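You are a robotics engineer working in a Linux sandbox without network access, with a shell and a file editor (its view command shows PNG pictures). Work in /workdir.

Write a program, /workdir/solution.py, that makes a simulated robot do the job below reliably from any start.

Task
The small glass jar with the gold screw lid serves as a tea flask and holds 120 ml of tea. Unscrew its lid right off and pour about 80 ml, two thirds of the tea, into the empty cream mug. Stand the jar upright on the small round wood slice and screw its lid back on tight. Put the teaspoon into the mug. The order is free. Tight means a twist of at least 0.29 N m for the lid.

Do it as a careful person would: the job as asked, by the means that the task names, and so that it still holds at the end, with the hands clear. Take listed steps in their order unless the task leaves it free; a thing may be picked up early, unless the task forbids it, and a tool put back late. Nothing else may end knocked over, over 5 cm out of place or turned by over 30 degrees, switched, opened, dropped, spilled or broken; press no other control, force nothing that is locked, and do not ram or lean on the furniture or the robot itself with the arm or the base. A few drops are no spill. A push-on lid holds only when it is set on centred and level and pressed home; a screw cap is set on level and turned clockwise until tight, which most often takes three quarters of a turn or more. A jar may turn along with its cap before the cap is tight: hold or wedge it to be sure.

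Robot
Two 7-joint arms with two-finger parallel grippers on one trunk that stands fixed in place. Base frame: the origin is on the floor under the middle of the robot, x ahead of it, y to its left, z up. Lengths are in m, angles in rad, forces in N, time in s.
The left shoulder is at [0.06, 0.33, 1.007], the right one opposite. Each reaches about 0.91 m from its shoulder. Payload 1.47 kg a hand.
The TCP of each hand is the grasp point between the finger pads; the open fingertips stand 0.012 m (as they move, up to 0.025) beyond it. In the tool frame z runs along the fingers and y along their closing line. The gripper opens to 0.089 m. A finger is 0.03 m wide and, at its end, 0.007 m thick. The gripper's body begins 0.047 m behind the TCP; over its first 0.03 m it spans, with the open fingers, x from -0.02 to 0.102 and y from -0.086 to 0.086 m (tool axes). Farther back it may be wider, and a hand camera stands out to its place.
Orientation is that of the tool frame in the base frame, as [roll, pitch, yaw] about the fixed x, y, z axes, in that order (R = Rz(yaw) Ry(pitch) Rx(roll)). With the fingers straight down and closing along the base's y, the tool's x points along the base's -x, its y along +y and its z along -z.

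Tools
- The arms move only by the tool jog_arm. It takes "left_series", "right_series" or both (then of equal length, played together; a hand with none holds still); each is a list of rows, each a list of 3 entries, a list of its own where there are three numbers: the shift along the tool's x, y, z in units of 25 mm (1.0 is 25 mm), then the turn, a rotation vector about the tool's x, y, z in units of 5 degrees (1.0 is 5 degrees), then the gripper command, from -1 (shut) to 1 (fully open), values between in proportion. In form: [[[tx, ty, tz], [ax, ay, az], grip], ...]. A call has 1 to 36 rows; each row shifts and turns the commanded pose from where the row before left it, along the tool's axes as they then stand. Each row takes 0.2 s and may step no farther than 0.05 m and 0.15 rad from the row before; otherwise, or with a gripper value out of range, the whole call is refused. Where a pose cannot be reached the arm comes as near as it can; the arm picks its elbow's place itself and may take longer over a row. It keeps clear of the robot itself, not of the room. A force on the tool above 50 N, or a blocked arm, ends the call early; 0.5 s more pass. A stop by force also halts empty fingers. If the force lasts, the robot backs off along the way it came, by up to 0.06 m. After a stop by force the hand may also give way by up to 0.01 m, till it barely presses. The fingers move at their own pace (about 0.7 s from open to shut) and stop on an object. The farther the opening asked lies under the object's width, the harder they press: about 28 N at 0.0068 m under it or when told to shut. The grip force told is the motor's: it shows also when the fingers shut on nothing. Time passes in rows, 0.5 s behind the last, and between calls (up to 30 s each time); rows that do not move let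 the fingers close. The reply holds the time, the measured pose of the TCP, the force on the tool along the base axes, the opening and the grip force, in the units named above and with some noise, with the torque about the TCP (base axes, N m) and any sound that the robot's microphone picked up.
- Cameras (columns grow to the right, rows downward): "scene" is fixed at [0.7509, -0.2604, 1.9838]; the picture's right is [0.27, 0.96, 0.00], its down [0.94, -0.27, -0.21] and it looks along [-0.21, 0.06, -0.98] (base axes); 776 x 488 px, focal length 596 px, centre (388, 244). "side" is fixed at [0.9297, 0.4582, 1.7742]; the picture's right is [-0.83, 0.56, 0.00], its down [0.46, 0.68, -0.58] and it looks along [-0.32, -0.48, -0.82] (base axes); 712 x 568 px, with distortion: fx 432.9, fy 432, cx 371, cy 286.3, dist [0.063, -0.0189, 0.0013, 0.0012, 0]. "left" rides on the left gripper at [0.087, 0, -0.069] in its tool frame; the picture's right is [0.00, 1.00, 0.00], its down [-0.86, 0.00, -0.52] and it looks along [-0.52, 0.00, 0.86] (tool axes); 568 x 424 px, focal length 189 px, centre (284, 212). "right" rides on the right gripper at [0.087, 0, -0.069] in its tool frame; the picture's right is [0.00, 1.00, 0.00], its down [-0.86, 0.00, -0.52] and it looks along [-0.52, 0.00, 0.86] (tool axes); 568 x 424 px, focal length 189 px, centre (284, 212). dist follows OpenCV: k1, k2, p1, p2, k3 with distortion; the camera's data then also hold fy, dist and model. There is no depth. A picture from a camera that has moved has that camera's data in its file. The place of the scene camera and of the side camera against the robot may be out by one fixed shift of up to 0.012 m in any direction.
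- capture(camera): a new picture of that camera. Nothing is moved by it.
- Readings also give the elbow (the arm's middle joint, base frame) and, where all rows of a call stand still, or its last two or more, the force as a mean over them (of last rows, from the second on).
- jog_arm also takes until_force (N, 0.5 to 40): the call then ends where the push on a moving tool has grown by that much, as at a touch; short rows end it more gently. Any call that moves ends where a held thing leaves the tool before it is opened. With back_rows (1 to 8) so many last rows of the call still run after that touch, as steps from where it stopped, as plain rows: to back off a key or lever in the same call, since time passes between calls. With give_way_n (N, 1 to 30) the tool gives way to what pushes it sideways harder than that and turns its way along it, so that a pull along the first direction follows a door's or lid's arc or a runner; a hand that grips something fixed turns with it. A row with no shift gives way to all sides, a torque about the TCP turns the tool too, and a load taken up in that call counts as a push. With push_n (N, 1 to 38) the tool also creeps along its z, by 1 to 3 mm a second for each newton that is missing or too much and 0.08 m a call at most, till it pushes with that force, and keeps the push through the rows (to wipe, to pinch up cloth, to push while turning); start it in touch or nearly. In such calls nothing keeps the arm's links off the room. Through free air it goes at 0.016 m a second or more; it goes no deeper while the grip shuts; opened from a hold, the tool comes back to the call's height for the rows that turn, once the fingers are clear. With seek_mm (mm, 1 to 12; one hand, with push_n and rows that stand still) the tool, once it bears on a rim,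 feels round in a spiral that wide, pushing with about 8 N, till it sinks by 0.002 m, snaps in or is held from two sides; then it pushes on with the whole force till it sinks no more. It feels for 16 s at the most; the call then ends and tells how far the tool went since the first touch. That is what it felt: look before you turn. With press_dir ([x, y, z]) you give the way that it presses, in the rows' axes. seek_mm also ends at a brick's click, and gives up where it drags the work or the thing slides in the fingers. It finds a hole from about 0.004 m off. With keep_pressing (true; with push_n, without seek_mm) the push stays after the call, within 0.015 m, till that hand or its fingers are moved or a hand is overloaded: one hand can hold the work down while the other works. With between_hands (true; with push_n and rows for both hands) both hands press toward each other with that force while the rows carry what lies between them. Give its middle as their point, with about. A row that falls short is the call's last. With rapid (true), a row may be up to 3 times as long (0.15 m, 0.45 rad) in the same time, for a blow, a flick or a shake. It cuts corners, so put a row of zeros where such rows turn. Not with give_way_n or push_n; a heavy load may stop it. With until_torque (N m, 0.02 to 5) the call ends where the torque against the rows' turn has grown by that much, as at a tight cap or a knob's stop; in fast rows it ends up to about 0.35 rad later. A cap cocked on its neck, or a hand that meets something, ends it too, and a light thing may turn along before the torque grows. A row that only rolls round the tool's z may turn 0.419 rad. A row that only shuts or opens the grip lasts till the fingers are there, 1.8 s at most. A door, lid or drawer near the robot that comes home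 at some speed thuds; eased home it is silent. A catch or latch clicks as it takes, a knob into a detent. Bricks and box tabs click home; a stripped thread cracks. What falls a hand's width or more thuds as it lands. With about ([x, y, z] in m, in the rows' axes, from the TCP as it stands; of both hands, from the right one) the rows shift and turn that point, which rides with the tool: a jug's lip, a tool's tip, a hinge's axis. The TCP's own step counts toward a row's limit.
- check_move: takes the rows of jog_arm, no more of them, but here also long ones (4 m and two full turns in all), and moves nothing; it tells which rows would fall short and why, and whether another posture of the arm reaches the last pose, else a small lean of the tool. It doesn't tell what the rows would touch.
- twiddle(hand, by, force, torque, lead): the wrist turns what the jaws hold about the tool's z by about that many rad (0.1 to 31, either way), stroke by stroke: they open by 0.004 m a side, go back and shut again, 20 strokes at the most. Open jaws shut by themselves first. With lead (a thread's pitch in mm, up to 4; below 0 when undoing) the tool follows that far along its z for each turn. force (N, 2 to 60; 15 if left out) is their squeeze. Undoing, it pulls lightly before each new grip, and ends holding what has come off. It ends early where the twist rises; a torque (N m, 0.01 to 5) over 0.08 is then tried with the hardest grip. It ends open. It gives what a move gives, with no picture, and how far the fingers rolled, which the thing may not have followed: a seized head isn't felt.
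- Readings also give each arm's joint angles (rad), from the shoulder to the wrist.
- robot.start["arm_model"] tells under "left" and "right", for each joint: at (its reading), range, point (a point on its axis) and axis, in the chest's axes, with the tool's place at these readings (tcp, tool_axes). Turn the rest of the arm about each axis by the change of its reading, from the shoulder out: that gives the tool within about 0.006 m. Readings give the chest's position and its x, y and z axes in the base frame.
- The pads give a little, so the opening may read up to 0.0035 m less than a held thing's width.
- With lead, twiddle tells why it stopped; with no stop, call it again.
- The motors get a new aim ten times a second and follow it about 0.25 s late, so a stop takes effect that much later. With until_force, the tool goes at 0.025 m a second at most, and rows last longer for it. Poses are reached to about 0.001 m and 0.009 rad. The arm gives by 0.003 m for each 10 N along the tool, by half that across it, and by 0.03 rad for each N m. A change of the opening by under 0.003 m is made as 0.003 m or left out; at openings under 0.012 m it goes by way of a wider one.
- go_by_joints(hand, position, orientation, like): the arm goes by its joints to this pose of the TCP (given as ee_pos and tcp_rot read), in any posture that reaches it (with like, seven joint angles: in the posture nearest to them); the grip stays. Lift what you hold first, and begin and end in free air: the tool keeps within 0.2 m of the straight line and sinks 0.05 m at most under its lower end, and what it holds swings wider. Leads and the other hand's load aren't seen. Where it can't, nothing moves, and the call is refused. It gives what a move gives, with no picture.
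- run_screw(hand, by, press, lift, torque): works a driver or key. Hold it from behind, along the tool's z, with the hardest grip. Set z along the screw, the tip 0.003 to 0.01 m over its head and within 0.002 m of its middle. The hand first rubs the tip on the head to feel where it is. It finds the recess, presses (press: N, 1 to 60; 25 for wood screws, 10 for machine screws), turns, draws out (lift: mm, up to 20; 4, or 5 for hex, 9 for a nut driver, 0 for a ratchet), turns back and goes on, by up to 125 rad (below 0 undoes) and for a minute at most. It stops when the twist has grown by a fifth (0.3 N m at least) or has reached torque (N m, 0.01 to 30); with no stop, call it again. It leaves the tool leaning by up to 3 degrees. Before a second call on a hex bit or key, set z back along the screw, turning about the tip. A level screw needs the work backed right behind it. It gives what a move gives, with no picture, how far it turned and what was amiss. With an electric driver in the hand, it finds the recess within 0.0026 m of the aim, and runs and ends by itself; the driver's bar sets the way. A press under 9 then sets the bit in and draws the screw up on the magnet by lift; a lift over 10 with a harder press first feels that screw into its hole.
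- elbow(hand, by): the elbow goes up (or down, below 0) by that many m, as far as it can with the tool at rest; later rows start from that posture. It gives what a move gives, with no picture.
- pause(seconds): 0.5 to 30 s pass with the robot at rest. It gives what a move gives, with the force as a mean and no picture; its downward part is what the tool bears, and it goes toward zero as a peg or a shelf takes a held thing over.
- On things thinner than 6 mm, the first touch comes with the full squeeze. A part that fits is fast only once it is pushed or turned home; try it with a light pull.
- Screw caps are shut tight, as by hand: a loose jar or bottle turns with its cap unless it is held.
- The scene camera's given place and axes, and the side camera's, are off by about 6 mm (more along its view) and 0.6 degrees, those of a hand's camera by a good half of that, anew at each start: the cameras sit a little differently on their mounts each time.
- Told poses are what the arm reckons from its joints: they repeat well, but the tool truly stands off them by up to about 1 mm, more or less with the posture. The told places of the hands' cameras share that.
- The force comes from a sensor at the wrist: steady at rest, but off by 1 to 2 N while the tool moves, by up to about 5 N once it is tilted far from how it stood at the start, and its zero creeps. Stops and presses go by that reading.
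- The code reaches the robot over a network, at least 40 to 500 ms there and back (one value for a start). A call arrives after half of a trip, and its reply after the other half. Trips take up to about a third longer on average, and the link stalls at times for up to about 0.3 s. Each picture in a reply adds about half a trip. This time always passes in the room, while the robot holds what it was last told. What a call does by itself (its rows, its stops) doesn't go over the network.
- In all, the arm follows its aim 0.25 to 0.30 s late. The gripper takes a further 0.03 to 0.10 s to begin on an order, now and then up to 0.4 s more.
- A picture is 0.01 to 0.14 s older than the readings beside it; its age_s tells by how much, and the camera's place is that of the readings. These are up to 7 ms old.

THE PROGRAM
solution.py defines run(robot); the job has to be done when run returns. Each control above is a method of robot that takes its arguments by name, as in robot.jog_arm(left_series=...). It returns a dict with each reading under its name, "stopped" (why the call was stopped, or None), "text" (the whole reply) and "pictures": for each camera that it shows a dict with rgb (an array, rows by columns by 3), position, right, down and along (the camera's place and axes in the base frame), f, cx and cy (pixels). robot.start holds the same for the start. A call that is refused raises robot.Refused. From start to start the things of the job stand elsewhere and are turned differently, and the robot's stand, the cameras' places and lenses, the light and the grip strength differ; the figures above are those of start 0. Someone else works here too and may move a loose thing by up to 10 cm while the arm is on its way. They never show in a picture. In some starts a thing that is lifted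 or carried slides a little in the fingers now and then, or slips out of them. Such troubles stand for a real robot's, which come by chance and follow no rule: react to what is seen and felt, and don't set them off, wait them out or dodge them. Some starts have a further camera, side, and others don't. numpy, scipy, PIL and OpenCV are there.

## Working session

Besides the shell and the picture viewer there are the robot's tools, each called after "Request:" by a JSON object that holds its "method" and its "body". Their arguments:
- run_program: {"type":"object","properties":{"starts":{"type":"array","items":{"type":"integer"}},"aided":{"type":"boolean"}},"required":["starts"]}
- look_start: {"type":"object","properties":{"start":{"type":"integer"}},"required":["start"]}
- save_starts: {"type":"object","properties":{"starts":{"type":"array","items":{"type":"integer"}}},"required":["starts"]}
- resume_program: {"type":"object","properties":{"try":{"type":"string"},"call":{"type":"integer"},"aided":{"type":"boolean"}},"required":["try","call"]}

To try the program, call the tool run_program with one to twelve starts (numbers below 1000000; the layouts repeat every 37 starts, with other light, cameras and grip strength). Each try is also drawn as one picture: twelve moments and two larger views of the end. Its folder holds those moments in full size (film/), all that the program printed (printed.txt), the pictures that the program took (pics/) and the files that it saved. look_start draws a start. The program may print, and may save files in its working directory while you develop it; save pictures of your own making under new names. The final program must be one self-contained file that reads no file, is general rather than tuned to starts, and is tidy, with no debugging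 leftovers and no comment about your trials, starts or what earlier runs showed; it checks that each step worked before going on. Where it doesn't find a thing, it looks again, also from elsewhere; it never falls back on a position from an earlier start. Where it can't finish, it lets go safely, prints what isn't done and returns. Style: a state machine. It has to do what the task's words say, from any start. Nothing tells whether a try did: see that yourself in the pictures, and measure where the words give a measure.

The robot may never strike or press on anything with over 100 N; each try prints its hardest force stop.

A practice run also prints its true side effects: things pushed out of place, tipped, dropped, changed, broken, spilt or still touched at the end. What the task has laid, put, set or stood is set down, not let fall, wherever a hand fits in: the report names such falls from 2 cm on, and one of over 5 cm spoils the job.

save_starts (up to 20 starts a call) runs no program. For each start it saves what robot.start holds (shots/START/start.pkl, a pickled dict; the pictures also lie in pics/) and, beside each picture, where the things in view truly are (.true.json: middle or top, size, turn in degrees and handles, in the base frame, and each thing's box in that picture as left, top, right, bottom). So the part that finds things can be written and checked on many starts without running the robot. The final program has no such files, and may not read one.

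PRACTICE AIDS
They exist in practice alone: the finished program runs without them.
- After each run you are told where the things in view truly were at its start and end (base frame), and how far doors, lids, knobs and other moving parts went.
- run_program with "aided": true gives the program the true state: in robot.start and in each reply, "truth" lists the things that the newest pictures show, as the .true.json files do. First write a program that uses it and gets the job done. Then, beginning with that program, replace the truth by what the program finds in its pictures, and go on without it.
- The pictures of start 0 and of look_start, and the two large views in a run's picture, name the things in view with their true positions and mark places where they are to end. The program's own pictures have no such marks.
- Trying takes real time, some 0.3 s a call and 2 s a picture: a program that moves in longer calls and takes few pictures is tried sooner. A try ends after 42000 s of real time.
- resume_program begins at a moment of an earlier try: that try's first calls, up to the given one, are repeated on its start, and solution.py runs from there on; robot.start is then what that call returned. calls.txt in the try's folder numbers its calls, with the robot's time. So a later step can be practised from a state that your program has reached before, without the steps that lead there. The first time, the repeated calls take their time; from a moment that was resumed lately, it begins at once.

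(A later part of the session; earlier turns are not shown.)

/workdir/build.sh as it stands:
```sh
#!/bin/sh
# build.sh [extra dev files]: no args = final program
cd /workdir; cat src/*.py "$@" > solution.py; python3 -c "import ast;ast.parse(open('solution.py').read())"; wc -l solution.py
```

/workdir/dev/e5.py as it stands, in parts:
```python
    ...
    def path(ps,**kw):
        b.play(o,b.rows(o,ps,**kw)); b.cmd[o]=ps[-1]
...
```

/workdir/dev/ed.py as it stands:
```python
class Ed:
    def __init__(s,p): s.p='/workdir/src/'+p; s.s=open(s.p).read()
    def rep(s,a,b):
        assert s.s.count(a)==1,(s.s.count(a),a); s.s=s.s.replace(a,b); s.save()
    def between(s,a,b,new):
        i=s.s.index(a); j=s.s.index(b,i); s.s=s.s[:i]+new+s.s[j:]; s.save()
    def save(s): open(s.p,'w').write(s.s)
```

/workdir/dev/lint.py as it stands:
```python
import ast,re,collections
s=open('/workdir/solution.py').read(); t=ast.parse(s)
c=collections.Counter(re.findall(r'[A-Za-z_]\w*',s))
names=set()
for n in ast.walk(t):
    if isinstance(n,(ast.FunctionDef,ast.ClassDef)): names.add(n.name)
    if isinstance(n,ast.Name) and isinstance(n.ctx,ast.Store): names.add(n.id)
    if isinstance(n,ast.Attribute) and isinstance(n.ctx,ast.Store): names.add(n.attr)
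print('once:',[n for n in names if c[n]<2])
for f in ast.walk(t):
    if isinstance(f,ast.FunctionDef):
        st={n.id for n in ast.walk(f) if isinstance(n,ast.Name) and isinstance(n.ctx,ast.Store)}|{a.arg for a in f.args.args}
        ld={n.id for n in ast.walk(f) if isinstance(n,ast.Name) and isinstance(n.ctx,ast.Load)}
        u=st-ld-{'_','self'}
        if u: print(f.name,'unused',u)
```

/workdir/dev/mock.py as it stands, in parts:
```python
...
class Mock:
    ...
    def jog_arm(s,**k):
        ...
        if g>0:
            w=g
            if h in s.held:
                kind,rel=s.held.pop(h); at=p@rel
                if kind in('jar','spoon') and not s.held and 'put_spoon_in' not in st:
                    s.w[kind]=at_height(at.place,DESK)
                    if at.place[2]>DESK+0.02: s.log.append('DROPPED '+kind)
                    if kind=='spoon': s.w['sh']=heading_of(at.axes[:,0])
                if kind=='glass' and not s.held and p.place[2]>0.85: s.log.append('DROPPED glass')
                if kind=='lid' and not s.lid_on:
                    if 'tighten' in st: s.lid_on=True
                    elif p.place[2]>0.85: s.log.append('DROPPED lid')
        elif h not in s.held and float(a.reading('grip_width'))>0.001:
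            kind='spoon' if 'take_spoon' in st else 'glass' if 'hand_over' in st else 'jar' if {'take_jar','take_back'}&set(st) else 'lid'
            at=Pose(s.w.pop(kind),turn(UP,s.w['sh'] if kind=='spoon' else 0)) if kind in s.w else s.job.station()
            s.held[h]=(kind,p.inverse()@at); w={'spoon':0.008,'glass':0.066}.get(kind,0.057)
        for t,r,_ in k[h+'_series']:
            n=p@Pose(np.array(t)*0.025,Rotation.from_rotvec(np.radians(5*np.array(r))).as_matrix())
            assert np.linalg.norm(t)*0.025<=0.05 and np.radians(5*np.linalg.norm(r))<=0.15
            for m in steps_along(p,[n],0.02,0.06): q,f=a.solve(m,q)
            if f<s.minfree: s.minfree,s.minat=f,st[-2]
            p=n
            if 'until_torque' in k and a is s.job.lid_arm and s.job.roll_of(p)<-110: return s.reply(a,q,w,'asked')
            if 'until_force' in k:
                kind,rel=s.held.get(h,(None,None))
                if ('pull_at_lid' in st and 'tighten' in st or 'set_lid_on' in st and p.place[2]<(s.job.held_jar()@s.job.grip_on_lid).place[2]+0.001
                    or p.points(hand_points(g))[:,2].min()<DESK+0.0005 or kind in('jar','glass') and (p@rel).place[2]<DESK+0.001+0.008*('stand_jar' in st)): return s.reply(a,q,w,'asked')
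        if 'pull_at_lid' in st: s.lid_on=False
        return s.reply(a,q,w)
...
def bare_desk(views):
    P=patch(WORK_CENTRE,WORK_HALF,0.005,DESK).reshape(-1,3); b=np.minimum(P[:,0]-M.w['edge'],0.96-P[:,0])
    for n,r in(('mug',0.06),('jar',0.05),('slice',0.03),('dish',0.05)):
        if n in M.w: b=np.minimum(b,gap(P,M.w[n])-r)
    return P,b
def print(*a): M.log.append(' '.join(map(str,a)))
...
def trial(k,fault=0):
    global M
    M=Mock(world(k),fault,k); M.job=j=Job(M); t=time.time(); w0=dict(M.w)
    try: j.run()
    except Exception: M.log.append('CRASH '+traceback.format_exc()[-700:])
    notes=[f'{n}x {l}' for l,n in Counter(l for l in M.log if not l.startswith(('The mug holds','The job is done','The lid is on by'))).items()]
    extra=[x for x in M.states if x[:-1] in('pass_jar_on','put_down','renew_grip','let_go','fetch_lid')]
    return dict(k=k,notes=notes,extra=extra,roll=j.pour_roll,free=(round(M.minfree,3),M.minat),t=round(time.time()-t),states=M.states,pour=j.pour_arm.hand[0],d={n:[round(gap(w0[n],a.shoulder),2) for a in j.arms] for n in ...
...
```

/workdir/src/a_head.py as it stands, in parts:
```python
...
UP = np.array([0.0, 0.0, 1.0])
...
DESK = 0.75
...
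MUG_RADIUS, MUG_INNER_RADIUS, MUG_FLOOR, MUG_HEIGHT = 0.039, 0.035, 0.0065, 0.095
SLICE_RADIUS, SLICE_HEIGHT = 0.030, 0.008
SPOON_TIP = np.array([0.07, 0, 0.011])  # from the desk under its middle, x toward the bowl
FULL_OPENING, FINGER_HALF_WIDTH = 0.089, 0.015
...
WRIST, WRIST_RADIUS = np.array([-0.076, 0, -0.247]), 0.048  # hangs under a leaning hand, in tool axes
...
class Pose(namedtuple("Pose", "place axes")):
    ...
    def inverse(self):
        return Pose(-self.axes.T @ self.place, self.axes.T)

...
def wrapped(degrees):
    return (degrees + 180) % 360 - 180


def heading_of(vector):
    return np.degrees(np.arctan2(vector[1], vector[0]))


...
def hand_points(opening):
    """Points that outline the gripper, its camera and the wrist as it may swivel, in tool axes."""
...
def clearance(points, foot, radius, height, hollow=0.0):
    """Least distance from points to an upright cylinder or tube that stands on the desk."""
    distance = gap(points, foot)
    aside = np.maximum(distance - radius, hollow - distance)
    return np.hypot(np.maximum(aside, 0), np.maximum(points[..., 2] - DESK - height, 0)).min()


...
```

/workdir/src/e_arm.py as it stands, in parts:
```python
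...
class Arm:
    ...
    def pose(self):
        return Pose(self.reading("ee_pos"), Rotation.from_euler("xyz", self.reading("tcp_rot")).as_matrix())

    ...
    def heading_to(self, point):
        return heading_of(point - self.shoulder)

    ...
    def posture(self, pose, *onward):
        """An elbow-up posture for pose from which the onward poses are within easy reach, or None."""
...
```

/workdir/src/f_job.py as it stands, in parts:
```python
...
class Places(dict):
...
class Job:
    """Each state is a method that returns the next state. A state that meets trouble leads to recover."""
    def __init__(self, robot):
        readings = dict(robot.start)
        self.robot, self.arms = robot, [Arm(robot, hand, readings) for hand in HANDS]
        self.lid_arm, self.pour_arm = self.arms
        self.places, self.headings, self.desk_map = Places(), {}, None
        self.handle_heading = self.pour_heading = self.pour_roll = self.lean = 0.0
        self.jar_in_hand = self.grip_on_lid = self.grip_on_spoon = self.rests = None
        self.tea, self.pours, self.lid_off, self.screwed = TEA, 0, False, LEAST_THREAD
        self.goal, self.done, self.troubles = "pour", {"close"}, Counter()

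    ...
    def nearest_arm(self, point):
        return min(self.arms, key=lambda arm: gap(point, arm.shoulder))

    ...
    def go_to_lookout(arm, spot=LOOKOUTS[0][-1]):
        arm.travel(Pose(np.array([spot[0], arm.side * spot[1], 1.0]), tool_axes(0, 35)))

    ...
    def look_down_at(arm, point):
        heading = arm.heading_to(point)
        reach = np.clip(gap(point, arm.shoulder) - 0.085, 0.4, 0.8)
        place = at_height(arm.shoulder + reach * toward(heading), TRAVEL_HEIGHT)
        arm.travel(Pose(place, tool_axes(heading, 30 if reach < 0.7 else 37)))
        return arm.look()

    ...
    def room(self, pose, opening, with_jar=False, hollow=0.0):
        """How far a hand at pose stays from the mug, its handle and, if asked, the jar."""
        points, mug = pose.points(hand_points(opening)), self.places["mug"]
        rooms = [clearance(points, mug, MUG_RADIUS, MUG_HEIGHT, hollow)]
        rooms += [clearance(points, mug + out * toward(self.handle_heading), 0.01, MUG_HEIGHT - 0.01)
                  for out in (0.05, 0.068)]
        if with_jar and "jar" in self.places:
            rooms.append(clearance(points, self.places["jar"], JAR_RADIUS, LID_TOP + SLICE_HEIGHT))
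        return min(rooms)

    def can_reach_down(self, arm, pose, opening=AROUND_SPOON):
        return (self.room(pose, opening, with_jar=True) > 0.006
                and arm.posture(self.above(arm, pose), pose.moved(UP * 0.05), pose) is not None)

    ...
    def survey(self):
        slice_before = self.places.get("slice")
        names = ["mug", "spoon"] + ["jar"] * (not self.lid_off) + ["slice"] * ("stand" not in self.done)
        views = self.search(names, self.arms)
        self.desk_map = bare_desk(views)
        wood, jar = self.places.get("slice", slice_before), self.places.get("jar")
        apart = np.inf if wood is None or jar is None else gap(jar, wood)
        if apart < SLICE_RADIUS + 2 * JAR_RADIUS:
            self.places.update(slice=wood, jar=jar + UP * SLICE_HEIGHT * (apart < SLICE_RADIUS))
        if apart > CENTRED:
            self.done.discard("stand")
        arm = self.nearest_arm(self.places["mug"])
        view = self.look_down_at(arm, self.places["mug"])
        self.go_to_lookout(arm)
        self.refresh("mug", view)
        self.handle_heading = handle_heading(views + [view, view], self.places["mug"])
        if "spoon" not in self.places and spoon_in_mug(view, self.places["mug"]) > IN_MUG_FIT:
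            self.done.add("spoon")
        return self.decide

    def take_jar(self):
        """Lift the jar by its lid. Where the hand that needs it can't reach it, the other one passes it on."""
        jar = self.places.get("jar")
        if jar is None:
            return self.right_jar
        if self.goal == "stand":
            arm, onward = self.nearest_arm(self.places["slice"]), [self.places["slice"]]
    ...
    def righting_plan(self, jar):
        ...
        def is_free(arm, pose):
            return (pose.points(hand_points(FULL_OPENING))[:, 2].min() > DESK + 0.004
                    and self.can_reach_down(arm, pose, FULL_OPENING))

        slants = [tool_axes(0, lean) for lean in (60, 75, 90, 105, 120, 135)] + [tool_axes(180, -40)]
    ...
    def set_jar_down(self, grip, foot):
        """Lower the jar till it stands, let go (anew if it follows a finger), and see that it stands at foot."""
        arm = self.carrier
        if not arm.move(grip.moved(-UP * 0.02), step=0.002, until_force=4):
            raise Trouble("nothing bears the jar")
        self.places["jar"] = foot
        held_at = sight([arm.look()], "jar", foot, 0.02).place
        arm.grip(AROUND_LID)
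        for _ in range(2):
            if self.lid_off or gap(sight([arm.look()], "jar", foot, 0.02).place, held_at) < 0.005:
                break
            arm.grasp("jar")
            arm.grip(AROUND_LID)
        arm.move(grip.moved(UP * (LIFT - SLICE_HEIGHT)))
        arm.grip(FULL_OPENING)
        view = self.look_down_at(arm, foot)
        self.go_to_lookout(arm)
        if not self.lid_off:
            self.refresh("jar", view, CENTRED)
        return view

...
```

```bash
cd /workdir && python3 - <<'E'
import sys; sys.path.insert(0,'dev')
from ed import Ed
e=Ed('f_job.py')
e.rep('''        """How far a hand at pose stays from the mug, its handle and, if asked, the jar."""
        points, mug = pose.points(hand_points(opening)), self.places["mug"]
        rooms = [clearance(points, mug, MUG_RADIUS, MUG_HEIGHT, hollow)]
''','''        """How far a hand at pose stays from the mug, its handle and, if asked, the jar; its wrist from the desk."""
        points, wrist, mug = pose.points(hand_points(opening)), pose.points(WRIST), self.places["mug"]
        rooms = [np.hypot(max(self.desk_edge - wrist[0], 0), max(wrist[2] - DESK, 0)) - WRIST_RADIUS - 0.015,
                 clearance(points, mug, MUG_RADIUS, MUG_HEIGHT, hollow)]
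''')
e.rep('''        self.places, self.headings, self.desk_map = Places(), {}, None''','''        self.places, self.headings, self.desk_map, self.desk_edge = Places(), {}, None, None''')
e.rep('''        self.desk_map = bare_desk(views)
''','''        self.desk_map = points, bare = bare_desk(views)
        self.desk_edge = points[np.argmax(bare > 0.042), 0] - 0.042
''')
e.rep('''            return (pose.points(hand_points(FULL_OPENING))[:, 2].min() > DESK + 0.004
                    and self.can_reach_down(arm, pose, FULL_OPENING))
''','''            x, _, z = pose.points(hand_points(FULL_OPENING)).T
            return np.all(z[x > self.desk_edge] > DESK + 0.004) and self.can_reach_down(arm, pose, FULL_OPENING)
''')
e.rep('''        view = self.look_down_at(arm, foot)
        self.go_to_lookout(arm)
        if not self.lid_off:''','''        return self.check_jar_at(arm, foot)

    def check_jar_at(self, arm, foot):
        view = self.look_down_at(arm, foot)
        self.go_to_lookout(arm)
        self.places["jar"] = foot
        if not self.lid_off:''')
e.rep('''        self.done.add("spoon")
        return self.decide

    # ------------------------------------------------------------ states: choosing''','''        self.done.add("spoon")
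        return self.review_jar if "stand" in self.done else self.decide

    def review_jar(self):
        """The jar must still stand on the slice after the arm has worked beside it."""
        self.check_jar_at(self.nearest_arm(self.places["slice"]), self.places["slice"] + UP * SLICE_HEIGHT)
        return self.decide

    # ------------------------------------------------------------ states: choosing''')
E
python3 - <<'E'
s=open('/workdir/dev/mock.py').read()
s=s.replace("or p.points(hand_points(g))[:,2].min()<DESK+0.0005","or p.points(hand_points(g)[:494])[:,2].min()<DESK+0.0005")
s=s.replace("                if kind=='glass' and not s.held","                if kind=='spoon' and 'put_spoon_in' in st and at.points(SPOON_TIP)[2]>DESK+MUG_FLOOR+0.0135: s.log.append('drop %.0f'%(1000*(at.points(SPOON_TIP)[2]-DESK-MUG_FLOOR)))\n                if kind=='glass' and not s.held")
s=s.replace("'glass' if 'hand_over' in st","'glass' if 'grip_glass' in st")
open('/workdir/dev/mock.py','w').write(s)
E
grep -n "def hand_points" -B2 src/a_head.py; time OMP_NUM_THREADS=1 python3 dev/mock.py 0 37
```

```text
103-
104-
105:def hand_points(opening):
1 l roll 0.0 (np.float64(0.034), 'set_lid_on') 2 s 1x drop 15 {'jar': [(0.59), (0.71)], 'mug': [(0.76), (1.03)], 'slice': [(0.81), (0.75)], 'spoon': [(0.59), (0.84)]}
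2 l roll 0.0 (np.float64(0.041), 'set_lid_on') 2 s 1x drop 15 {'jar': [(0.8), (0.59)], 'mug': [(0.77), (0.87)], 'slice': [(0.88), (0.8)], 'spoon': [(0.63), (0.91)]}
3 r roll -0.0 (np.float64(0.042), 'stand_jar') 8 s pass_jar_onR put_downL 1x drop 21 {'jar': [(1.0), (0.74)], 'mug': [(0.93), (0.79)], 'slice': [(0.83), (0.62)], 'spoon': [(0.73), (0.83)]}
4 l roll 0.0 (np.float64(0.01), 'pour') 5 s pass_jar_onR 1x drop 14 {'jar': [(0.9), (0.75)], 'mug': [(0.61), (0.76)], 'slice': [(0.69), (0.9)], 'spoon': [(0.66), (0.95)]}
5 r roll -20.0 (np.float64(0.031), 'pour') 17 s pass_jar_onR pass_jar_onL put_downL 
6 l roll 0.0 (np.float64(0.042), 'set_lid_on') 1 s 1x drop 15 {'jar': [(0.8), (0.66)], 'mug': [(0.77), (0.85)], 'slice': [(0.69), (0.7)], 'spoon': [(0.65), (1.02)]}
7 l roll 0.0 (np.float64(0.045), 'set_lid_on') 3 s 1x drop 15 {'jar': [(1.05), (0.71)], 'mug': [(0.78), (0.67)], 'slice': [(0.94), (0.68)], 'spoon': [(0.55), (0.72)]}
9 l roll 0.0 (np.float64(0.035), 'set_lid_on') 1 s 1x drop 15 {'jar': [(0.81), (0.5)], 'mug': [(0.75), (0.76)], 'slice': [(0.7), (0.57)], 'spoon': [(0.65), (0.83)]}
10 l roll 0.0 (np.float64(0.032), 'set_lid_on') 1 s 1x drop 15 {'jar': [(0.78), (0.5)], 'mug': [(0.73), (0.82)], 'slice': [(0.55), (0.67)], 'spoon': [(0.6), (0.84)]}
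11 r roll -0.0 (np.float64(0.027), 'pour') 3 s 1x drop 21 {'jar': [(0.87), (0.68)], 'mug': [(0.73), (0.72)], 'slice': [(0.82), (0.83)], 'spoon': [(0.7), (0.93)]}
12 l roll 20.0 (np.float64(0.038), 'set_lid_on') 2 s 1x drop 15 {'jar': [(0.94), (0.64)], 'mug': [(0.8), (0.76)], 'slice': [(0.67), (0.63)], 'spoon': [(0.7), (0.87)]}
13 l roll 0.0 (np.float64(0.016), 'pour') 2 s 1x drop 15 {'jar': [(0.68), (0.72)], 'mug': [(0.69), (0.94)], 'slice': [(0.88), (0.76)], 'spoon': [(0.6), (0.98)]}
14 l roll 20.0 (np.float64(0.039), 'set_lid_on') 3 s 1x drop 15 {'jar': [(0.95), (0.57)], 'mug': [(0.8), (0.76)], 'slice': [(0.85), (0.72)], 'spoon': [(0.69), (0.95)]}
15 l roll 0.0 (np.float64(0.006), 'pour') 1 s 1x drop 15 {'jar': [(0.81), (0.69)], 'mug': [(0.63), (0.76)], 'slice': [(0.71), (0.62)], 'spoon': [(0.66), (0.93)]}
16 l roll 0.0 (np.float64(0.007), 'pour') 3 s put_downL 1x drop 15 {'jar': [(0.9), (0.77)], 'mug': [(0.66), (0.88)], 'slice': [(0.81), (0.6)], 'spoon': [(0.78), (0.91)]}
17 l roll 0.0 (np.float64(0.01), 'pour') 5 s pass_jar_onR 1x drop 15 {'jar': [(0.76), (0.8)], 'mug': [(0.67), (0.94)], 'slice': [(0.75), (0.91)], 'spoon': [(0.58), (0.95)]}
18 l roll 0.0 (np.float64(0.006), 'pour') 1 s 1x drop 15 {'jar': [(0.83), (0.63)], 'mug': [(0.65), (0.74)], 'slice': [(0.7), (0.62)], 'spoon': [(0.66), (0.97)]}
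19 l roll 0.0 (np.float64(0.039), 'set_lid_on') 3 s 1x drop 15 {'jar': [(1.02), (0.7)], 'mug': [(0.76), (0.7)], 'slice': [(0.86), (0.65)], 'spoon': [(0.61), (0.77)]}
20 l roll 0.0 (np.float64(0.018), 'pour') 3 s 1x drop 15 {'jar': [(0.95), (0.6)], 'mug': [(0.69), (0.64)], 'slice': [(0.81), (0.82)], 'spoon': [(0.58), (0.77)]}
21 l roll 32.0 (np.float64(0.056), 'unscrew') 4 s 1x drop 15 {'jar': [(0.97), (0.72)], 'mug': [(0.84), (0.79)], 'slice': [(0.91), (0.56)], 'spoon': [(0.6), (0.87)]}
22 l roll 0.0 (np.float64(0.044), 'set_lid_on') 3 s 1x drop 15 {'jar': [(0.89), (0.77)], 'mug': [(0.79), (0.97)], 'slice': [(0.63), (0.8)], 'spoon': [(0.71), (1.02)]}
23 l roll 0.0 (np.float64(0.01), 'pour') 2 s 1x drop 15 {'jar': [(0.64), (0.66)], 'mug': [(0.62), (0.78)], 'slice': [(0.77), (0.82)], 'spoon': [(0.55), (0.95)]}
24 r roll -20.0 (np.float64(0.037), 'pour') 2 s 1x drop 27 {'jar': [(0.86), (0.65)], 'mug': [(0.82), (0.82)], 'slice': [(0.77), (0.66)], 'spoon': [(0.74), (0.91)]}
25 r roll -0.0 (np.float64(0.033), 'set_lid_on') 3 s 1x drop 15 {'jar': [(0.86), (0.73)], 'mug': [(0.7), (0.74)], 'slice': [(0.75), (0.95)], 'spoon': [(0.67), (0.99)]}
26 l roll 0.0 (0.0, 'put_spoon_in') 2 s 1x drop 32 {'jar': [(0.82), (0.66)], 'mug': [(0.58), (0.77)], 'slice': [(0.78), (0.74)], 'spoon': [(0.76), (1.04)]}
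27 l roll 0.0 (np.float64(0.04), 'set_lid_on') 3 s 1x drop 15 {'jar': [(0.89), (0.58)], 'mug': [(0.76), (0.76)], 'slice': [(0.91), (0.72)], 'spoon': [(0.64), (0.97)]}
28 l roll 0.0 (np.float64(0.04), 'set_lid_on') 2 s 1x drop 27 {'jar': [(1.0), (0.66)], 'mug': [(0.76), (0.75)], 'slice': [(0.76), (0.63)], 'spoon': [(0.75), (0.89)]}
29 l roll 0.0 (np.float64(0.022), 'pour') 1 s 1x drop 15 {'jar': [(0.76), (0.53)], 'mug': [(0.71), (0.83)], 'slice': [(0.84), (0.69)], 'spoon': [(0.59), (0.7)]}
30 l roll 0.0 (np.float64(0.02), 'pour') 3 s 1x drop 15 {'jar': [(0.85), (0.6)], 'mug': [(0.7), (0.67)], 'slice': [(0.89), (0.75)], 'spoon': [(0.7), (1.02)]}
31 l roll 0.0 (np.float64(0.003), 'pour') 2 s 1x drop 14 {'jar': [(0.8), (0.73)], 'mug': [(0.55), (0.73)], 'slice': [(0.75), (0.62)], 'spoon': [(0.65), (0.93)]}
32 l roll 20.0 (np.float64(0.035), 'pour') 3 s 1x drop 15 {'jar': [(0.79), (0.68)], 'mug': [(0.82), (0.87)], 'slice': [(0.9), (0.85)], 'spoon': [(0.61), (0.81)]}
33 l roll 0.0 (np.float64(0.02), 'pour') 3 s 1x drop 15 {'jar': [(0.96), (0.67)], 'mug': [(0.7), (0.62)], 'slice': [(0.79), (0.78)], 'spoon': [(0.64), (0.89)]}
34 l roll 0.0 (np.float64(0.023), 'pour') 2 s 1x drop 14 {'jar': [(0.95), (0.67)], 'mug': [(0.71), (0.76)], 'slice': [(0.74), (0.67)], 'spoon': [(0.72), (0.96)]}
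35 l roll 20.0 (np.float64(0.037), 'pour') 3 s 1x drop 15 {'jar': [(0.85), (0.68)], 'mug': [(0.83), (0.82)], 'slice': [(1.01), (0.77)], 'spoon': [(0.69), (0.97)]}
36 l roll 0.0 (np.float64(0.02), 'pour') 2 s 1x drop 14 {'jar': [(0.82), (0.71)], 'mug': [(0.7), (0.82)], 'slice': [(0.76), (0.77)], 'spoon': [(0.65), (1.04)]}
real	0m56.521s
user	1m50.778s
sys	0m0.091s
```

```bash
cd /workdir && sed -i 's/DESK+MUG_FLOOR+0.0135/DESK+MUG_FLOOR+0.017/; s/,str(r\[.d.\]).replace(.np.float64.,..) if r\[.notes.\] else ..)/)/; s/ or r\[.roll.\] or r\[.free.\]\[0\]<0.03/ or r["free"][0]<0.002/' dev/mock.py && cat > /tmp/sp.py <<'E'
exec(open('/workdir/dev/mock.py').read().split("if __name__")[0])
for k in (3,11,24,26,28,5):
  for wr in (0.048,-0.0):
    WRIST_RADIUS=wr; WRIST=np.array([-0.076,0,-0.247]) if wr else np.array([0,0,-0.2])
    o=Job.spoon_release; rec=[]
    def f(s,a,g):
        r=o(s,a,g); rec.append((a,g,r)); return r
    Job.spoon_release=f; r=trial(k); Job.spoon_release=o
    a,g,(p,over)=rec[-1]; sp=p@g.inverse()
    builtins.print(k,wr,r['notes'],r['free'],'griplean %.0f lean %.0f off %.0f slant %.0f'%(np.degrees(np.arcsin(-g.axes[0,2])),np.degrees(np.arccos(-p.axes[2,2])),wrapped(heading_of(p.axes[:,2])-a.heading_to(p.place)),np.degrees(np.arccos(-sp.axes[2,0]))),'wrist',p.points(WRIST),'edge %.2f'%M.job.desk_edge,a.posture(over,p))
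E
python3 /tmp/sp.py; grep -l 'fell\|falls' runs/*/printed.txt | head
```

```text
3 0.048 ['1x drop 21'] (np.float64(0.042), 'stand_jar') griplean 8 lean 72 off -25 slant 26 wrist [ 0.59  -0.113  0.867] edge 0.61 [ 0.256  0.753 -0.021  1.298 -1.819  0.463  2.02 ]
3 -0.0 ['1x drop 21'] (np.float64(0.042), 'stand_jar') griplean 8 lean 72 off 0 slant 26 wrist [ 0.655 -0.211  0.925] edge 0.61 [ 0.198  0.82   0.     1.5   -0.    -0.435  0.   ]
11 0.048 ['1x drop 21'] (np.float64(0.027), 'pour') griplean 8 lean 72 off 0 slant 26 wrist [0.481 0.103 0.867] edge 0.65 [ 0.493  0.645  0.     1.817 -0.    -0.577  0.   ]
11 -0.0 ['1x drop 21'] (np.float64(0.027), 'pour') griplean 8 lean 72 off 0 slant 26 wrist [0.541 0.071 0.925] edge 0.65 [ 0.493  0.645  0.     1.817 -0.    -0.577  0.   ]
24 0.048 ['1x drop 27'] (np.float64(0.037), 'pour') griplean 16 lean 80 off 0 slant 26 wrist [0.575 0.102 0.835] edge 0.62 [ 0.416  0.97   0.     1.328 -0.    -0.553  0.   ]
24 -0.0 ['1x drop 27'] (np.float64(0.037), 'pour') griplean 16 lean 80 off 0 slant 26 wrist [0.63  0.078 0.901] edge 0.62 [ 0.416  0.97   0.     1.328 -0.    -0.553  0.   ]
26 0.048 ['1x drop 32'] (0.0, 'put_spoon_in') griplean 24 lean 88 off 6 slant 26 wrist [0.377 0.231 0.803] edge 0.57 [ 0.463  0.504 -0.163  2.389  0.187 -1.274 -0.016]
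26 -0.0 ['1x drop 32'] (0.0, 'put_spoon_in') griplean 24 lean 88 off 6 slant 26 wrist [0.425 0.221 0.877] edge 0.57 [ 0.463  0.504 -0.163  2.389  0.187 -1.274 -0.016]
28 0.048 ['1x drop 27'] (np.float64(0.04), 'set_lid_on') griplean 16 lean 80 off 25 slant 26 wrist [ 0.485 -0.006  0.835] edge 0.60 [ 0.563  0.635 -0.02   1.519 -2.157  0.62   2.367]
28 -0.0 ['1x drop 27'] (np.float64(0.04), 'set_lid_on') griplean 16 lean 80 off 25 slant 26 wrist [ 0.545 -0.008  0.901] edge 0.60 [ 0.563  0.635 -0.02   1.519 -2.157  0.62   2.367]
5 0.048 [] (np.float64(0.031), 'pour') griplean -20 lean 44 off -0 slant 26 wrist [ 0.633 -0.223  0.984] edge 0.65 [ 0.184  0.828  0.     1.129  0.     0.417 -0.   ]
5 -0.0 [] (np.float64(0.031), 'pour') griplean -20 lean 44 off -0 slant 26 wrist [ 0.719 -0.207  1.003] edge 0.65 [ 0.184  0.828  0.     1.129  0.     0.417 -0.   ]
```

```bash
cd /workdir && export OMP_NUM_THREADS=1; python3 dev/mock.py 37 137 | grep -E 'Trouble|Not done|CRASH|DROPPED' | sed 's/np.float64//' | cut -c1-230; echo faults; python3 dev/mock.py 0 60 0.01 | cut -c1-200; sed -i 's/^    t=time.time()$/    t=time.time(); j.desk_edge=0.56/' /tmp/cov.py; (python3 /tmp/cov.py 1 | tail -1) & python3 /tmp/cov.py 2 | tail -1; wait
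```

```text
faults
4 ['1x Not done: putting the teaspoon into the mug.']
13 ['1x DROPPED spoon', '1x Not done: putting the teaspoon into the mug.']Traceback (most recent call last):
  File "/tmp/cov.py", line 16, in <module>
    arm,g,r=j.righting_plan(lying_jar(p,h)); rest=r@(lying_jar(p,h).inverse()@g).inverse(); k='up' if rest.axes[2,2]>0.9 else 'lay'
                                                  ~^~~~~~~~~~~~~~~~~~~~~~~~~~~~~~~~~~~~~~~
TypeError: unsupported operand type(s) for @: 'list' and 'Pose'
Traceback (most recent call last):
  File "/tmp/cov.py", line 16, in <module>
    arm,g,r=j.righting_plan(lying_jar(p,h)); rest=r@(lying_jar(p,h).inverse()@g).inverse(); k='up' if rest.axes[2,2]>0.9 else 'lay'
                                                  ~^~~~~~~~~~~~~~~~~~~~~~~~~~~~~~~~~~~~~~~
TypeError: unsupported operand type(s) for @: 'list' and 'Pose'
```

```bash
cd /workdir && export OMP_NUM_THREADS=1; sed -i 's/rest=r@/rest=r[0]@/g' /tmp/cov.py; (python3 /tmp/cov.py 1 | tail -1) & python3 /tmp/cov.py 2 | tail -1; wait; python3 dev/mock.py 13 14 0.01 v | cut -c1-900; python3 dev/mock.py 4 5 0.01 v | cut -c1-900; ./build.sh; python3 dev/lint.py;  awk 'length>120' solution.py
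```

```text
Counter({'up': 23, 'lay up': 14, 'none': 3})
Counter({'up': 27, 'lay up': 11, 'none': 2})
13 ['1x Trouble in take_back: blocked (fault)', '1x Trouble in stand_jar: blocked (fault)', '1x Trouble in put_spoon_in: blocked (fault)', '1x DROPPED spoon', "7x Trouble in take_spoon: the spoon can't be reached", '1x Not done: putting the teaspoon into the mug.']
4 ['1x SLIP spoon', '1x Trouble in put_spoon_in: the spoon has slipped out of the left hand', "6x Trouble in take_spoon: the spoon can't be reached", '1x Trouble in recover: blocked (fault)', '1x Not done: putting the teaspoon into the mug.']
1599 solution.py
once: ['__missing__', '__matmul__']
```

```bash
cd /workdir && cp solution.py /tmp/final_v2.py && rm -rf /tmp/src_v2 && cp -r src /tmp/src_v2
```

```text
(no output)
```

Request:
{"method": "run_program", "body": {"starts": [1483,1506,1485,1499,1510,1493,1504,1508,1491,1484,1496,1511]}}

```text
start 1483: the program ran to its end; ended at 425 s after 208 calls; force stops 0; side effects: none; picture: runs/035_start1483/film.png
truly, at the start (base frame, m): button jar middle [0.804, -0.336, 0.794], turned 24.0 degrees; mug middle [0.828, -0.158, 0.797], turned 125.0 degrees; birch slice middle [0.67, -0.233, 0.754], turned -74.0 degrees; teaspoon middle [0.759, 0.122, 0.757], turned -179.0 degrees
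truly, at the end (base frame, m): button jar middle [0.669, -0.234, 0.802], turned 55.0 degrees; mug middle [0.828, -0.158, 0.797], turned 125.0 degrees; birch slice middle [0.67, -0.233, 0.754], turned -74.0 degrees; teaspoon middle [0.856, -0.177, 0.819], turned 167.0 degrees; lid middle [0.669, -0.234, 0.842], turned 101.0 degrees; bead dish middle [0.755, -0.573, 0.77], turned -90.0 degrees; plywood plaque middle [0.88, 0.56, 0.752], turned -87.0 degrees
truly, parts that move: planner back cover turns from 0 (shut) to 190 (open) degrees: 184.8 at the start, 184.8 to 184.8 on the way, 184.8 at the end; planner front cover turns from -2 (shut) to 190 (open) degrees: 184.8 at the start, 184.8 to 184.8 on the way, 184.8 at the end
The mug holds about 87 ml of the jar's 120 ml.
The lid is on by 266 degrees, with a twist of 0.52 N m.
Trouble in take_spoon: the spoon is not where it was
The job is done.

start 1506: the program ran to its end; ended at 297 s after 145 calls; force stops 0; side effects: none; picture: runs/035_start1506/film.png
truly, at the start (base frame, m): button jar middle [0.704, -0.175, 0.794], turned 101.0 degrees; mug middle [0.642, 0.183, 0.797], turned -38.0 degrees; birch slice middle [0.746, -0.045, 0.754], turned 72.0 degrees; teaspoon middle [0.813, 0.384, 0.757], turned 111.0 degrees
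truly, at the end (base frame, m): button jar middle [0.746, -0.046, 0.802], turned 94.0 degrees; mug middle [0.642, 0.183, 0.797], turned -38.0 degrees; birch slice middle [0.746, -0.045, 0.754], turned 72.0 degrees; teaspoon middle [0.648, 0.197, 0.82], turned -166.0 degrees; bead dish middle [0.705, -0.342, 0.77], turned -90.0 degrees; plywood plaque middle [0.83, 0.61, 0.752], turned -87.0 degrees; lid middle [0.746, -0.046, 0.842], turned 139.0 degrees
truly, parts that move: planner back cover turns from 0 (shut) to 190 (open) degrees: 184.8 at the start, 184.8 to 184.8 on the way, 184.8 at the end; planner front cover turns from -2 (shut) to 190 (open) degrees: 184.8 at the start, 184.8 to 184.8 on the way, 184.8 at the end
The mug holds about 80 ml of the jar's 121 ml.
The lid is on by 265 degrees, with a twist of 0.53 N m.
The job is done.

start 1485: the program ran to its end; ended at 389 s after 208 calls; force stops 0; side effects: none; picture: runs/035_start1485/film.png
truly, at the start (base frame, m): button jar middle [0.761, -0.463, 0.794], turned -85.0 degrees; mug middle [0.839, -0.199, 0.797], turned -123.0 degrees; birch slice middle [0.75, -0.363, 0.754], turned -61.0 degrees; teaspoon middle [0.742, 0.174, 0.757], turned -18.0 degrees
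truly, at the end (base frame, m): button jar middle [0.752, -0.362, 0.802], turned -75.0 degrees; mug middle [0.839, -0.199, 0.797], turned -123.0 degrees; birch slice middle [0.75, -0.363, 0.754], turned -61.0 degrees; teaspoon middle [0.867, -0.18, 0.819], turned -174.0 degrees; lid middle [0.752, -0.362, 0.842], turned -32.0 degrees; bead dish middle [0.755, -0.605, 0.77], turned -90.0 degrees; plywood plaque middle [0.88, 0.56, 0.752], turned -87.0 degrees
truly, parts that move: planner back cover turns from 0 (shut) to 190 (open) degrees: 184.8 at the start, 184.8 to 184.8 on the way, 184.8 at the end; planner front cover turns from -2 (shut) to 190 (open) degrees: 184.8 at the start, 184.8 to 184.8 on the way, 184.8 at the end
The mug holds about 85 ml of the jar's 121 ml.
The lid is on by 266 degrees, with a twist of 0.53 N m.
The job is done.

start 1499: the program ran to its end; ended at 282 s after 141 calls; force stops 0; side effects: none; picture: runs/035_start1499/film.png
truly, at the start (base frame, m): button jar middle [0.754, -0.412, 0.794], turned 135.0 degrees; mug middle [0.691, -0.059, 0.797], turned 156.0 degrees; birch slice middle [0.707, -0.234, 0.754], turned -1.0 degrees; teaspoon middle [0.648, 0.163, 0.757], turned 14.0 degrees
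truly, at the end (base frame, m): button jar middle [0.706, -0.233, 0.802], turned 157.0 degrees; mug middle [0.691, -0.059, 0.797], turned 156.0 degrees; birch slice middle [0.707, -0.234, 0.754], turned -1.0 degrees; teaspoon middle [0.723, -0.079, 0.82], turned 146.0 degrees; lid middle [0.706, -0.233, 0.842], turned -155.0 degrees; bead dish middle [0.705, -0.58, 0.77], turned -90.0 degrees
truly, parts that move: planner back cover turns from 0 (shut) to 190 (open) degrees: 184.8 at the start, 184.8 to 184.8 on the way, 184.8 at the end; top right pedestal drawer slides from 0 (shut) to 393 (open) mm: 0 at the start, 0 to 0 on the way, 0 at the end; planner front cover turns from -2 (shut) to 190 (open) degrees: 184.8 at the start, 184.8 to 184.8 on the way, 184.8 at the end
The mug holds about 83 ml of the jar's 120 ml.
The lid is on by 263 degrees, with a twist of 0.48 N m.
The job is done.

start 1510: the program ran to its end; ended at 296 s after 167 calls; force stops 0; side effects: none; picture: runs/035_start1510/film.png
truly, at the start (base frame, m): button jar middle [0.659, -0.271, 0.794], turned -130.0 degrees; mug middle [0.651, -0.008, 0.797], turned 117.0 degrees; birch slice middle [0.798, -0.174, 0.754], turned 80.0 degrees; teaspoon middle [0.757, 0.418, 0.757], turned 71.0 degrees
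truly, at the end (base frame, m): button jar middle [0.797, -0.178, 0.802], turned -140.0 degrees; mug middle [0.651, -0.008, 0.797], turned 117.0 degrees; birch slice middle [0.798, -0.174, 0.754], turned 80.0 degrees; teaspoon middle [0.675, -0.032, 0.819], turned 144.0 degrees; bead dish middle [0.705, -0.543, 0.77], turned -90.0 degrees; lid middle [0.797, -0.178, 0.842], turned -94.0 degrees; plywood plaque middle [0.83, 0.61, 0.752], turned -87.0 degrees
truly, parts that move: planner back cover turns from 0 (shut) to 190 (open) degrees: 184.8 at the start, 184.8 to 184.8 on the way, 184.8 at the end; planner front cover turns from -2 (shut) to 190 (open) degrees: 184.8 at the start, 184.8 to 184.8 on the way, 184.8 at the end; top left pedestal drawer slides from 0 (shut) to 393 (open) mm: 0 at the start, 0 to 0 on the way, 0 at the end
The mug holds about 82 ml of the jar's 122 ml.
The lid is on by 266 degrees, with a twist of 0.52 N m.
Trouble in take_spoon: the left hand has missed the spoon
The job is done.

start 1493: the program ran to its end; ended at 360 s after 197 calls; force stops 0; side effects: none; picture: runs/035_start1493/film.png
truly, at the start (base frame, m): button jar middle [0.677, 0.035, 0.794], turned 135.0 degrees; mug middle [0.768, 0.306, 0.797], turned 6.0 degrees; birch slice middle [0.8, -0.145, 0.754], turned -17.0 degrees; teaspoon middle [0.643, 0.454, 0.757], turned 164.0 degrees
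truly, at the end (base frame, m): button jar middle [0.798, -0.145, 0.802], turned 112.0 degrees; mug middle [0.768, 0.306, 0.797], turned 6.0 degrees; birch slice middle [0.8, -0.145, 0.754], turned -17.0 degrees; teaspoon middle [0.768, 0.302, 0.819], turned -176.0 degrees; bead dish middle [0.705, -0.385, 0.77], turned -90.0 degrees; plywood plaque middle [0.83, 0.56, 0.752], turned -87.0 degrees; lid middle [0.798, -0.145, 0.842], turned 152.0 degrees; plywood gift tag middle [0.826, 0.665, 0.752], turned -109.0 degrees
truly, parts that move: planner front cover turns from -2 (shut) to 190 (open) degrees: 184.8 at the start, 184.8 to 184.8 on the way, 184.8 at the end; planner back cover turns from 0 (shut) to 190 (open) degrees: 184.8 at the start, 184.8 to 184.8 on the way, 184.8 at the end
The mug holds about 82 ml of the jar's 120 ml.
The lid is on by 267 degrees, with a twist of 0.53 N m.
Trouble in take_spoon: the spoon has slipped out of the left hand
Trouble in take_spoon: the spoon has slipped out of the left hand
The job is done.

start 1504: the program ran to its end; ended at 262 s after 142 calls; force stops 0; side effects: none; picture: runs/035_start1504/film.png
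truly, at the start (base frame, m): button jar middle [0.7, -0.238, 0.794], turned -70.0 degrees; mug middle [0.805, -0.02, 0.797], turned -106.0 degrees; birch slice middle [0.681, -0.118, 0.754], turned 153.0 degrees; teaspoon middle [0.787, 0.216, 0.757], turned -160.0 degrees; lid middle [0.7, -0.238, 0.834], turned -70.0 degrees
truly, at the end (base frame, m): button jar middle [0.683, -0.119, 0.802], turned -85.0 degrees; mug middle [0.805, -0.02, 0.797], turned -106.0 degrees; birch slice middle [0.681, -0.118, 0.754], turned 153.0 degrees; teaspoon middle [0.829, -0.013, 0.82], turned 154.0 degrees; bead dish middle [0.768, -0.56, 0.77], turned -90.0 degrees; lid middle [0.683, -0.119, 0.842], turned -41.0 degrees; plywood plaque middle [0.83, 0.51, 0.752], turned -87.0 degrees; plywood gift tag middle [0.826, 0.615, 0.752], turned -109.0 degrees
truly, parts that move: planner front cover turns from -2 (shut) to 190 (open) degrees: 184.8 at the start, 184.8 to 184.8 on the way, 184.8 at the end; planner back cover turns from 0 (shut) to 190 (open) degrees: 184.8 at the start, 184.8 to 184.8 on the way, 184.8 at the end
The mug holds about 81 ml of the jar's 122 ml.
The lid is on by 266 degrees, with a twist of 0.54 N m.
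The job is done.

start 1508: the program ran to its end; ended at 282 s after 167 calls; force stops 0; side effects: none; picture: runs/035_start1508/film.png
truly, at the start (base frame, m): button jar middle [0.708, -0.43, 0.794], turned -3.0 degrees; mug middle [0.73, 0.001, 0.797], turned 129.0 degrees; birch slice middle [0.656, -0.14, 0.754], turned 19.0 degrees; teaspoon middle [0.795, 0.18, 0.757], turned 148.0 degrees
truly, at the end (base frame, m): button jar middle [0.655, -0.139, 0.802], turned 20.0 degrees; mug middle [0.73, 0.001, 0.797], turned 129.0 degrees; birch slice middle [0.656, -0.14, 0.754], turned 19.0 degrees; teaspoon middle [0.76, -0.018, 0.82], turned -173.0 degrees; bead dish middle [0.705, -0.573, 0.77], turned -90.0 degrees; lid middle [0.655, -0.139, 0.842], turned 72.0 degrees; plywood plaque middle [0.83, 0.56, 0.752], turned -87.0 degrees; plywood gift tag middle [0.826, 0.665, 0.752], turned -109.0 degrees
truly, parts that move: planner front cover turns from -2 (shut) to 190 (open) degrees: 184.8 at the start, 184.8 to 184.8 on the way, 184.8 at the end; top right pedestal drawer slides from 0 (shut) to 393 (open) mm: 0 at the start, 0 to 0 on the way, 0 at the end; planner back cover turns from 0 (shut) to 190 (open) degrees: 184.8 at the start, 184.8 to 184.8 on the way, 184.8 at the end
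The mug holds about 81 ml of the jar's 123 ml.
The lid is on by 262 degrees, with a twist of 0.48 N m.
Trouble in take_spoon: the left hand has missed the spoon
The job is done.

start 1491: the program ran to its end; ended at 284 s after 142 calls; force stops 0; side effects: none; picture: runs/035_start1491/film.png
truly, at the start (base frame, m): button jar middle [0.728, -0.231, 0.794], turned 53.0 degrees; mug middle [0.693, -0.005, 0.797], turned 137.0 degrees; birch slice middle [0.816, 0.001, 0.754], turned 80.0 degrees; teaspoon middle [0.754, 0.287, 0.757], turned -169.0 degrees
truly, at the end (base frame, m): button jar middle [0.817, 0.005, 0.802], turned 63.0 degrees; mug middle [0.693, -0.005, 0.797], turned 137.0 degrees; birch slice middle [0.816, 0.001, 0.754], turned 80.0 degrees; teaspoon middle [0.722, -0.026, 0.819], turned 152.0 degrees; bead dish middle [0.705, -0.424, 0.77], turned -90.0 degrees; plywood plaque middle [0.83, 0.51, 0.752], turned -87.0 degrees
truly, parts that move: planner front cover turns from -2 (shut) to 190 (open) degrees: 184.8 at the start, 184.8 to 184.8 on the way, 184.8 at the end; planner back cover turns from 0 (shut) to 190 (open) degrees: 184.8 at the start, 184.8 to 184.8 on the way, 184.8 at the end
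The mug holds about 82 ml of the jar's 121 ml.
The lid is on by 266 degrees, with a twist of 0.52 N m.
The job is done.

start 1484: the program ran to its end; ended at 346 s after 166 calls; force stops 0; side effects: none; picture: runs/035_start1484/film.png
truly, at the start (base frame, m): button jar middle [0.799, -0.181, 0.794], turned 17.0 degrees; mug middle [0.644, 0.176, 0.797], turned 105.0 degrees; birch slice middle [0.742, 0.254, 0.754], turned 85.0 degrees; teaspoon middle [0.722, 0.345, 0.757], turned -5.0 degrees
truly, at the end (base frame, m): button jar middle [0.74, 0.254, 0.802], turned 71.0 degrees; mug middle [0.645, 0.176, 0.797], turned 105.0 degrees; birch slice middle [0.742, 0.254, 0.754], turned 85.0 degrees; teaspoon middle [0.667, 0.155, 0.819], turned 164.0 degrees; bead dish middle [0.705, -0.343, 0.77], turned -90.0 degrees; lid middle [0.74, 0.254, 0.842], turned 118.0 degrees; plywood plaque middle [0.83, 0.56, 0.752], turned -87.0 degrees; plywood gift tag middle [0.826, 0.665, 0.752], turned -109.0 degrees
truly, parts that move: planner back cover turns from 0 (shut) to 190 (open) degrees: 184.8 at the start, 184.8 to 184.8 on the way, 184.8 at the end; planner front cover turns from -2 (shut) to 190 (open) degrees: 184.8 at the start, 184.8 to 184.8 on the way, 184.8 at the end
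The mug holds about 76 ml of the jar's 122 ml.
The lid is on by 263 degrees, with a twist of 0.47 N m.
The job is done.

start 1496: the program ran to its end; ended at 596 s after 346 calls; force stops 0; side effects: none; picture: runs/035_start1496/film.png
truly, at the start (base frame, m): button jar middle [0.813, -0.161, 0.794], turned -173.0 degrees; mug middle [0.701, 0.24, 0.797], turned -132.0 degrees; birch slice middle [0.647, -0.229, 0.754], turned 146.0 degrees; teaspoon middle [0.819, 0.167, 0.757], turned 92.0 degrees
truly, at the end (base frame, m): button jar middle [0.647, -0.232, 0.802], turned 87.0 degrees; mug middle [0.701, 0.24, 0.797], turned -132.0 degrees; birch slice middle [0.647, -0.229, 0.754], turned 146.0 degrees; teaspoon middle [0.731, 0.249, 0.819], turned 179.0 degrees; lid middle [0.647, -0.232, 0.842], turned 134.0 degrees; bead dish middle [0.705, -0.403, 0.77], turned -90.0 degrees; plywood plaque middle [0.83, 0.61, 0.752], turned -87.0 degrees
truly, parts that move: planner back cover turns from 0 (shut) to 190 (open) degrees: 184.8 at the start, 184.8 to 184.8 on the way, 184.8 at the end; planner front cover turns from -2 (shut) to 190 (open) degrees: 184.8 at the start, 184.8 to 184.8 on the way, 184.8 at the end
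Trouble in take_jar: the jar has slipped out of the right hand
Trouble in right_jar: the fallen jar has slipped out of the right hand
The mug holds about 81 ml of the jar's 121 ml.
The lid is on by 263 degrees, with a twist of 0.49 N m.
The job is done.

start 1511: the program ran to its end; ended at 256 s after 140 calls; force stops 0; side effects: none; picture: runs/035_start1511/film.png
truly, at the start (base frame, m): button jar middle [0.749, -0.077, 0.794], turned -139.0 degrees; mug middle [0.578, 0.159, 0.797], turned -116.0 degrees; birch slice middle [0.649, -0.14, 0.754], turned 108.0 degrees; teaspoon middle [0.709, 0.331, 0.757], turned 4.0 degrees
truly, at the end (base frame, m): button jar middle [0.649, -0.141, 0.802], turned -130.0 degrees; mug middle [0.578, 0.159, 0.797], turned -116.0 degrees; birch slice middle [0.649, -0.14, 0.754], turned 108.0 degrees; teaspoon middle [0.6, 0.18, 0.818], turned 169.0 degrees; bead dish middle [0.58, -0.46, 0.77], turned -90.0 degrees; lid middle [0.649, -0.141, 0.842], turned -82.0 degrees; plywood plaque middle [0.78, 0.61, 0.752], turned -87.0 degrees; frosted pine cone middle [0.887, 0.307, 0.765], turned -90.0 degrees; frosted cone pick middle [0.895, 0.262, 0.773], turned -90.0 degrees; birch stick middle [0.876, 0.232, 0.757], turned -152.0 degrees; plywood gift tag middle [0.776, 0.715, 0.752], turned -109.0 degrees
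truly, parts that move: planner back cover turns from 0 (shut) to 190 (open) degrees: 184.8 at the start, 184.8 to 184.8 on the way, 184.8 at the end; planner front cover turns from -2 (shut) to 190 (open) degrees: 184.8 at the start, 184.8 to 184.8 on the way, 184.8 at the end
The mug holds about 81 ml of the jar's 120 ml.
The lid is on by 262 degrees, with a twist of 0.48 N m.
The job is done.
```

```bash
cd /workdir; for d in runs/035_*; do echo "$(basename $d): $(uniq -c $d/printed.txt | sed -E 's/^ +1 //; s/^ +//; s/The mug holds about //; s/ of the jar.s /\//; s/The lid is on by //; s/ degrees, with a twist of / /; s/Trouble in //' | tr '\n' '|' | cut -c1-420)"; done
```

```text
035_start1483: 87 ml/120 ml.|266 0.52 N m.|take_spoon: the spoon is not where it was|The job is done.|
035_start1484: 76 ml/122 ml.|263 0.47 N m.|The job is done.|
035_start1485: 85 ml/121 ml.|266 0.53 N m.|The job is done.|
035_start1491: 82 ml/121 ml.|266 0.52 N m.|The job is done.|
035_start1493: 82 ml/120 ml.|267 0.53 N m.|2 take_spoon: the spoon has slipped out of the left hand|The job is done.|
035_start1496: take_jar: the jar has slipped out of the right hand|right_jar: the fallen jar has slipped out of the right hand|81 ml/121 ml.|263 0.49 N m.|The job is done.|
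035_start1499: 83 ml/120 ml.|263 0.48 N m.|The job is done.|
035_start1504: 81 ml/122 ml.|266 0.54 N m.|The job is done.|
035_start1506: 80 ml/121 ml.|265 0.53 N m.|The job is done.|
035_start1508: 81 ml/123 ml.|262 0.48 N m.|take_spoon: the left hand has missed the spoon|The job is done.|
035_start1510: 82 ml/122 ml.|266 0.52 N m.|take_spoon: the left hand has missed the spoon|The job is done.|
035_start1511: 81 ml/120 ml.|262 0.48 N m.|The job is done.|
```

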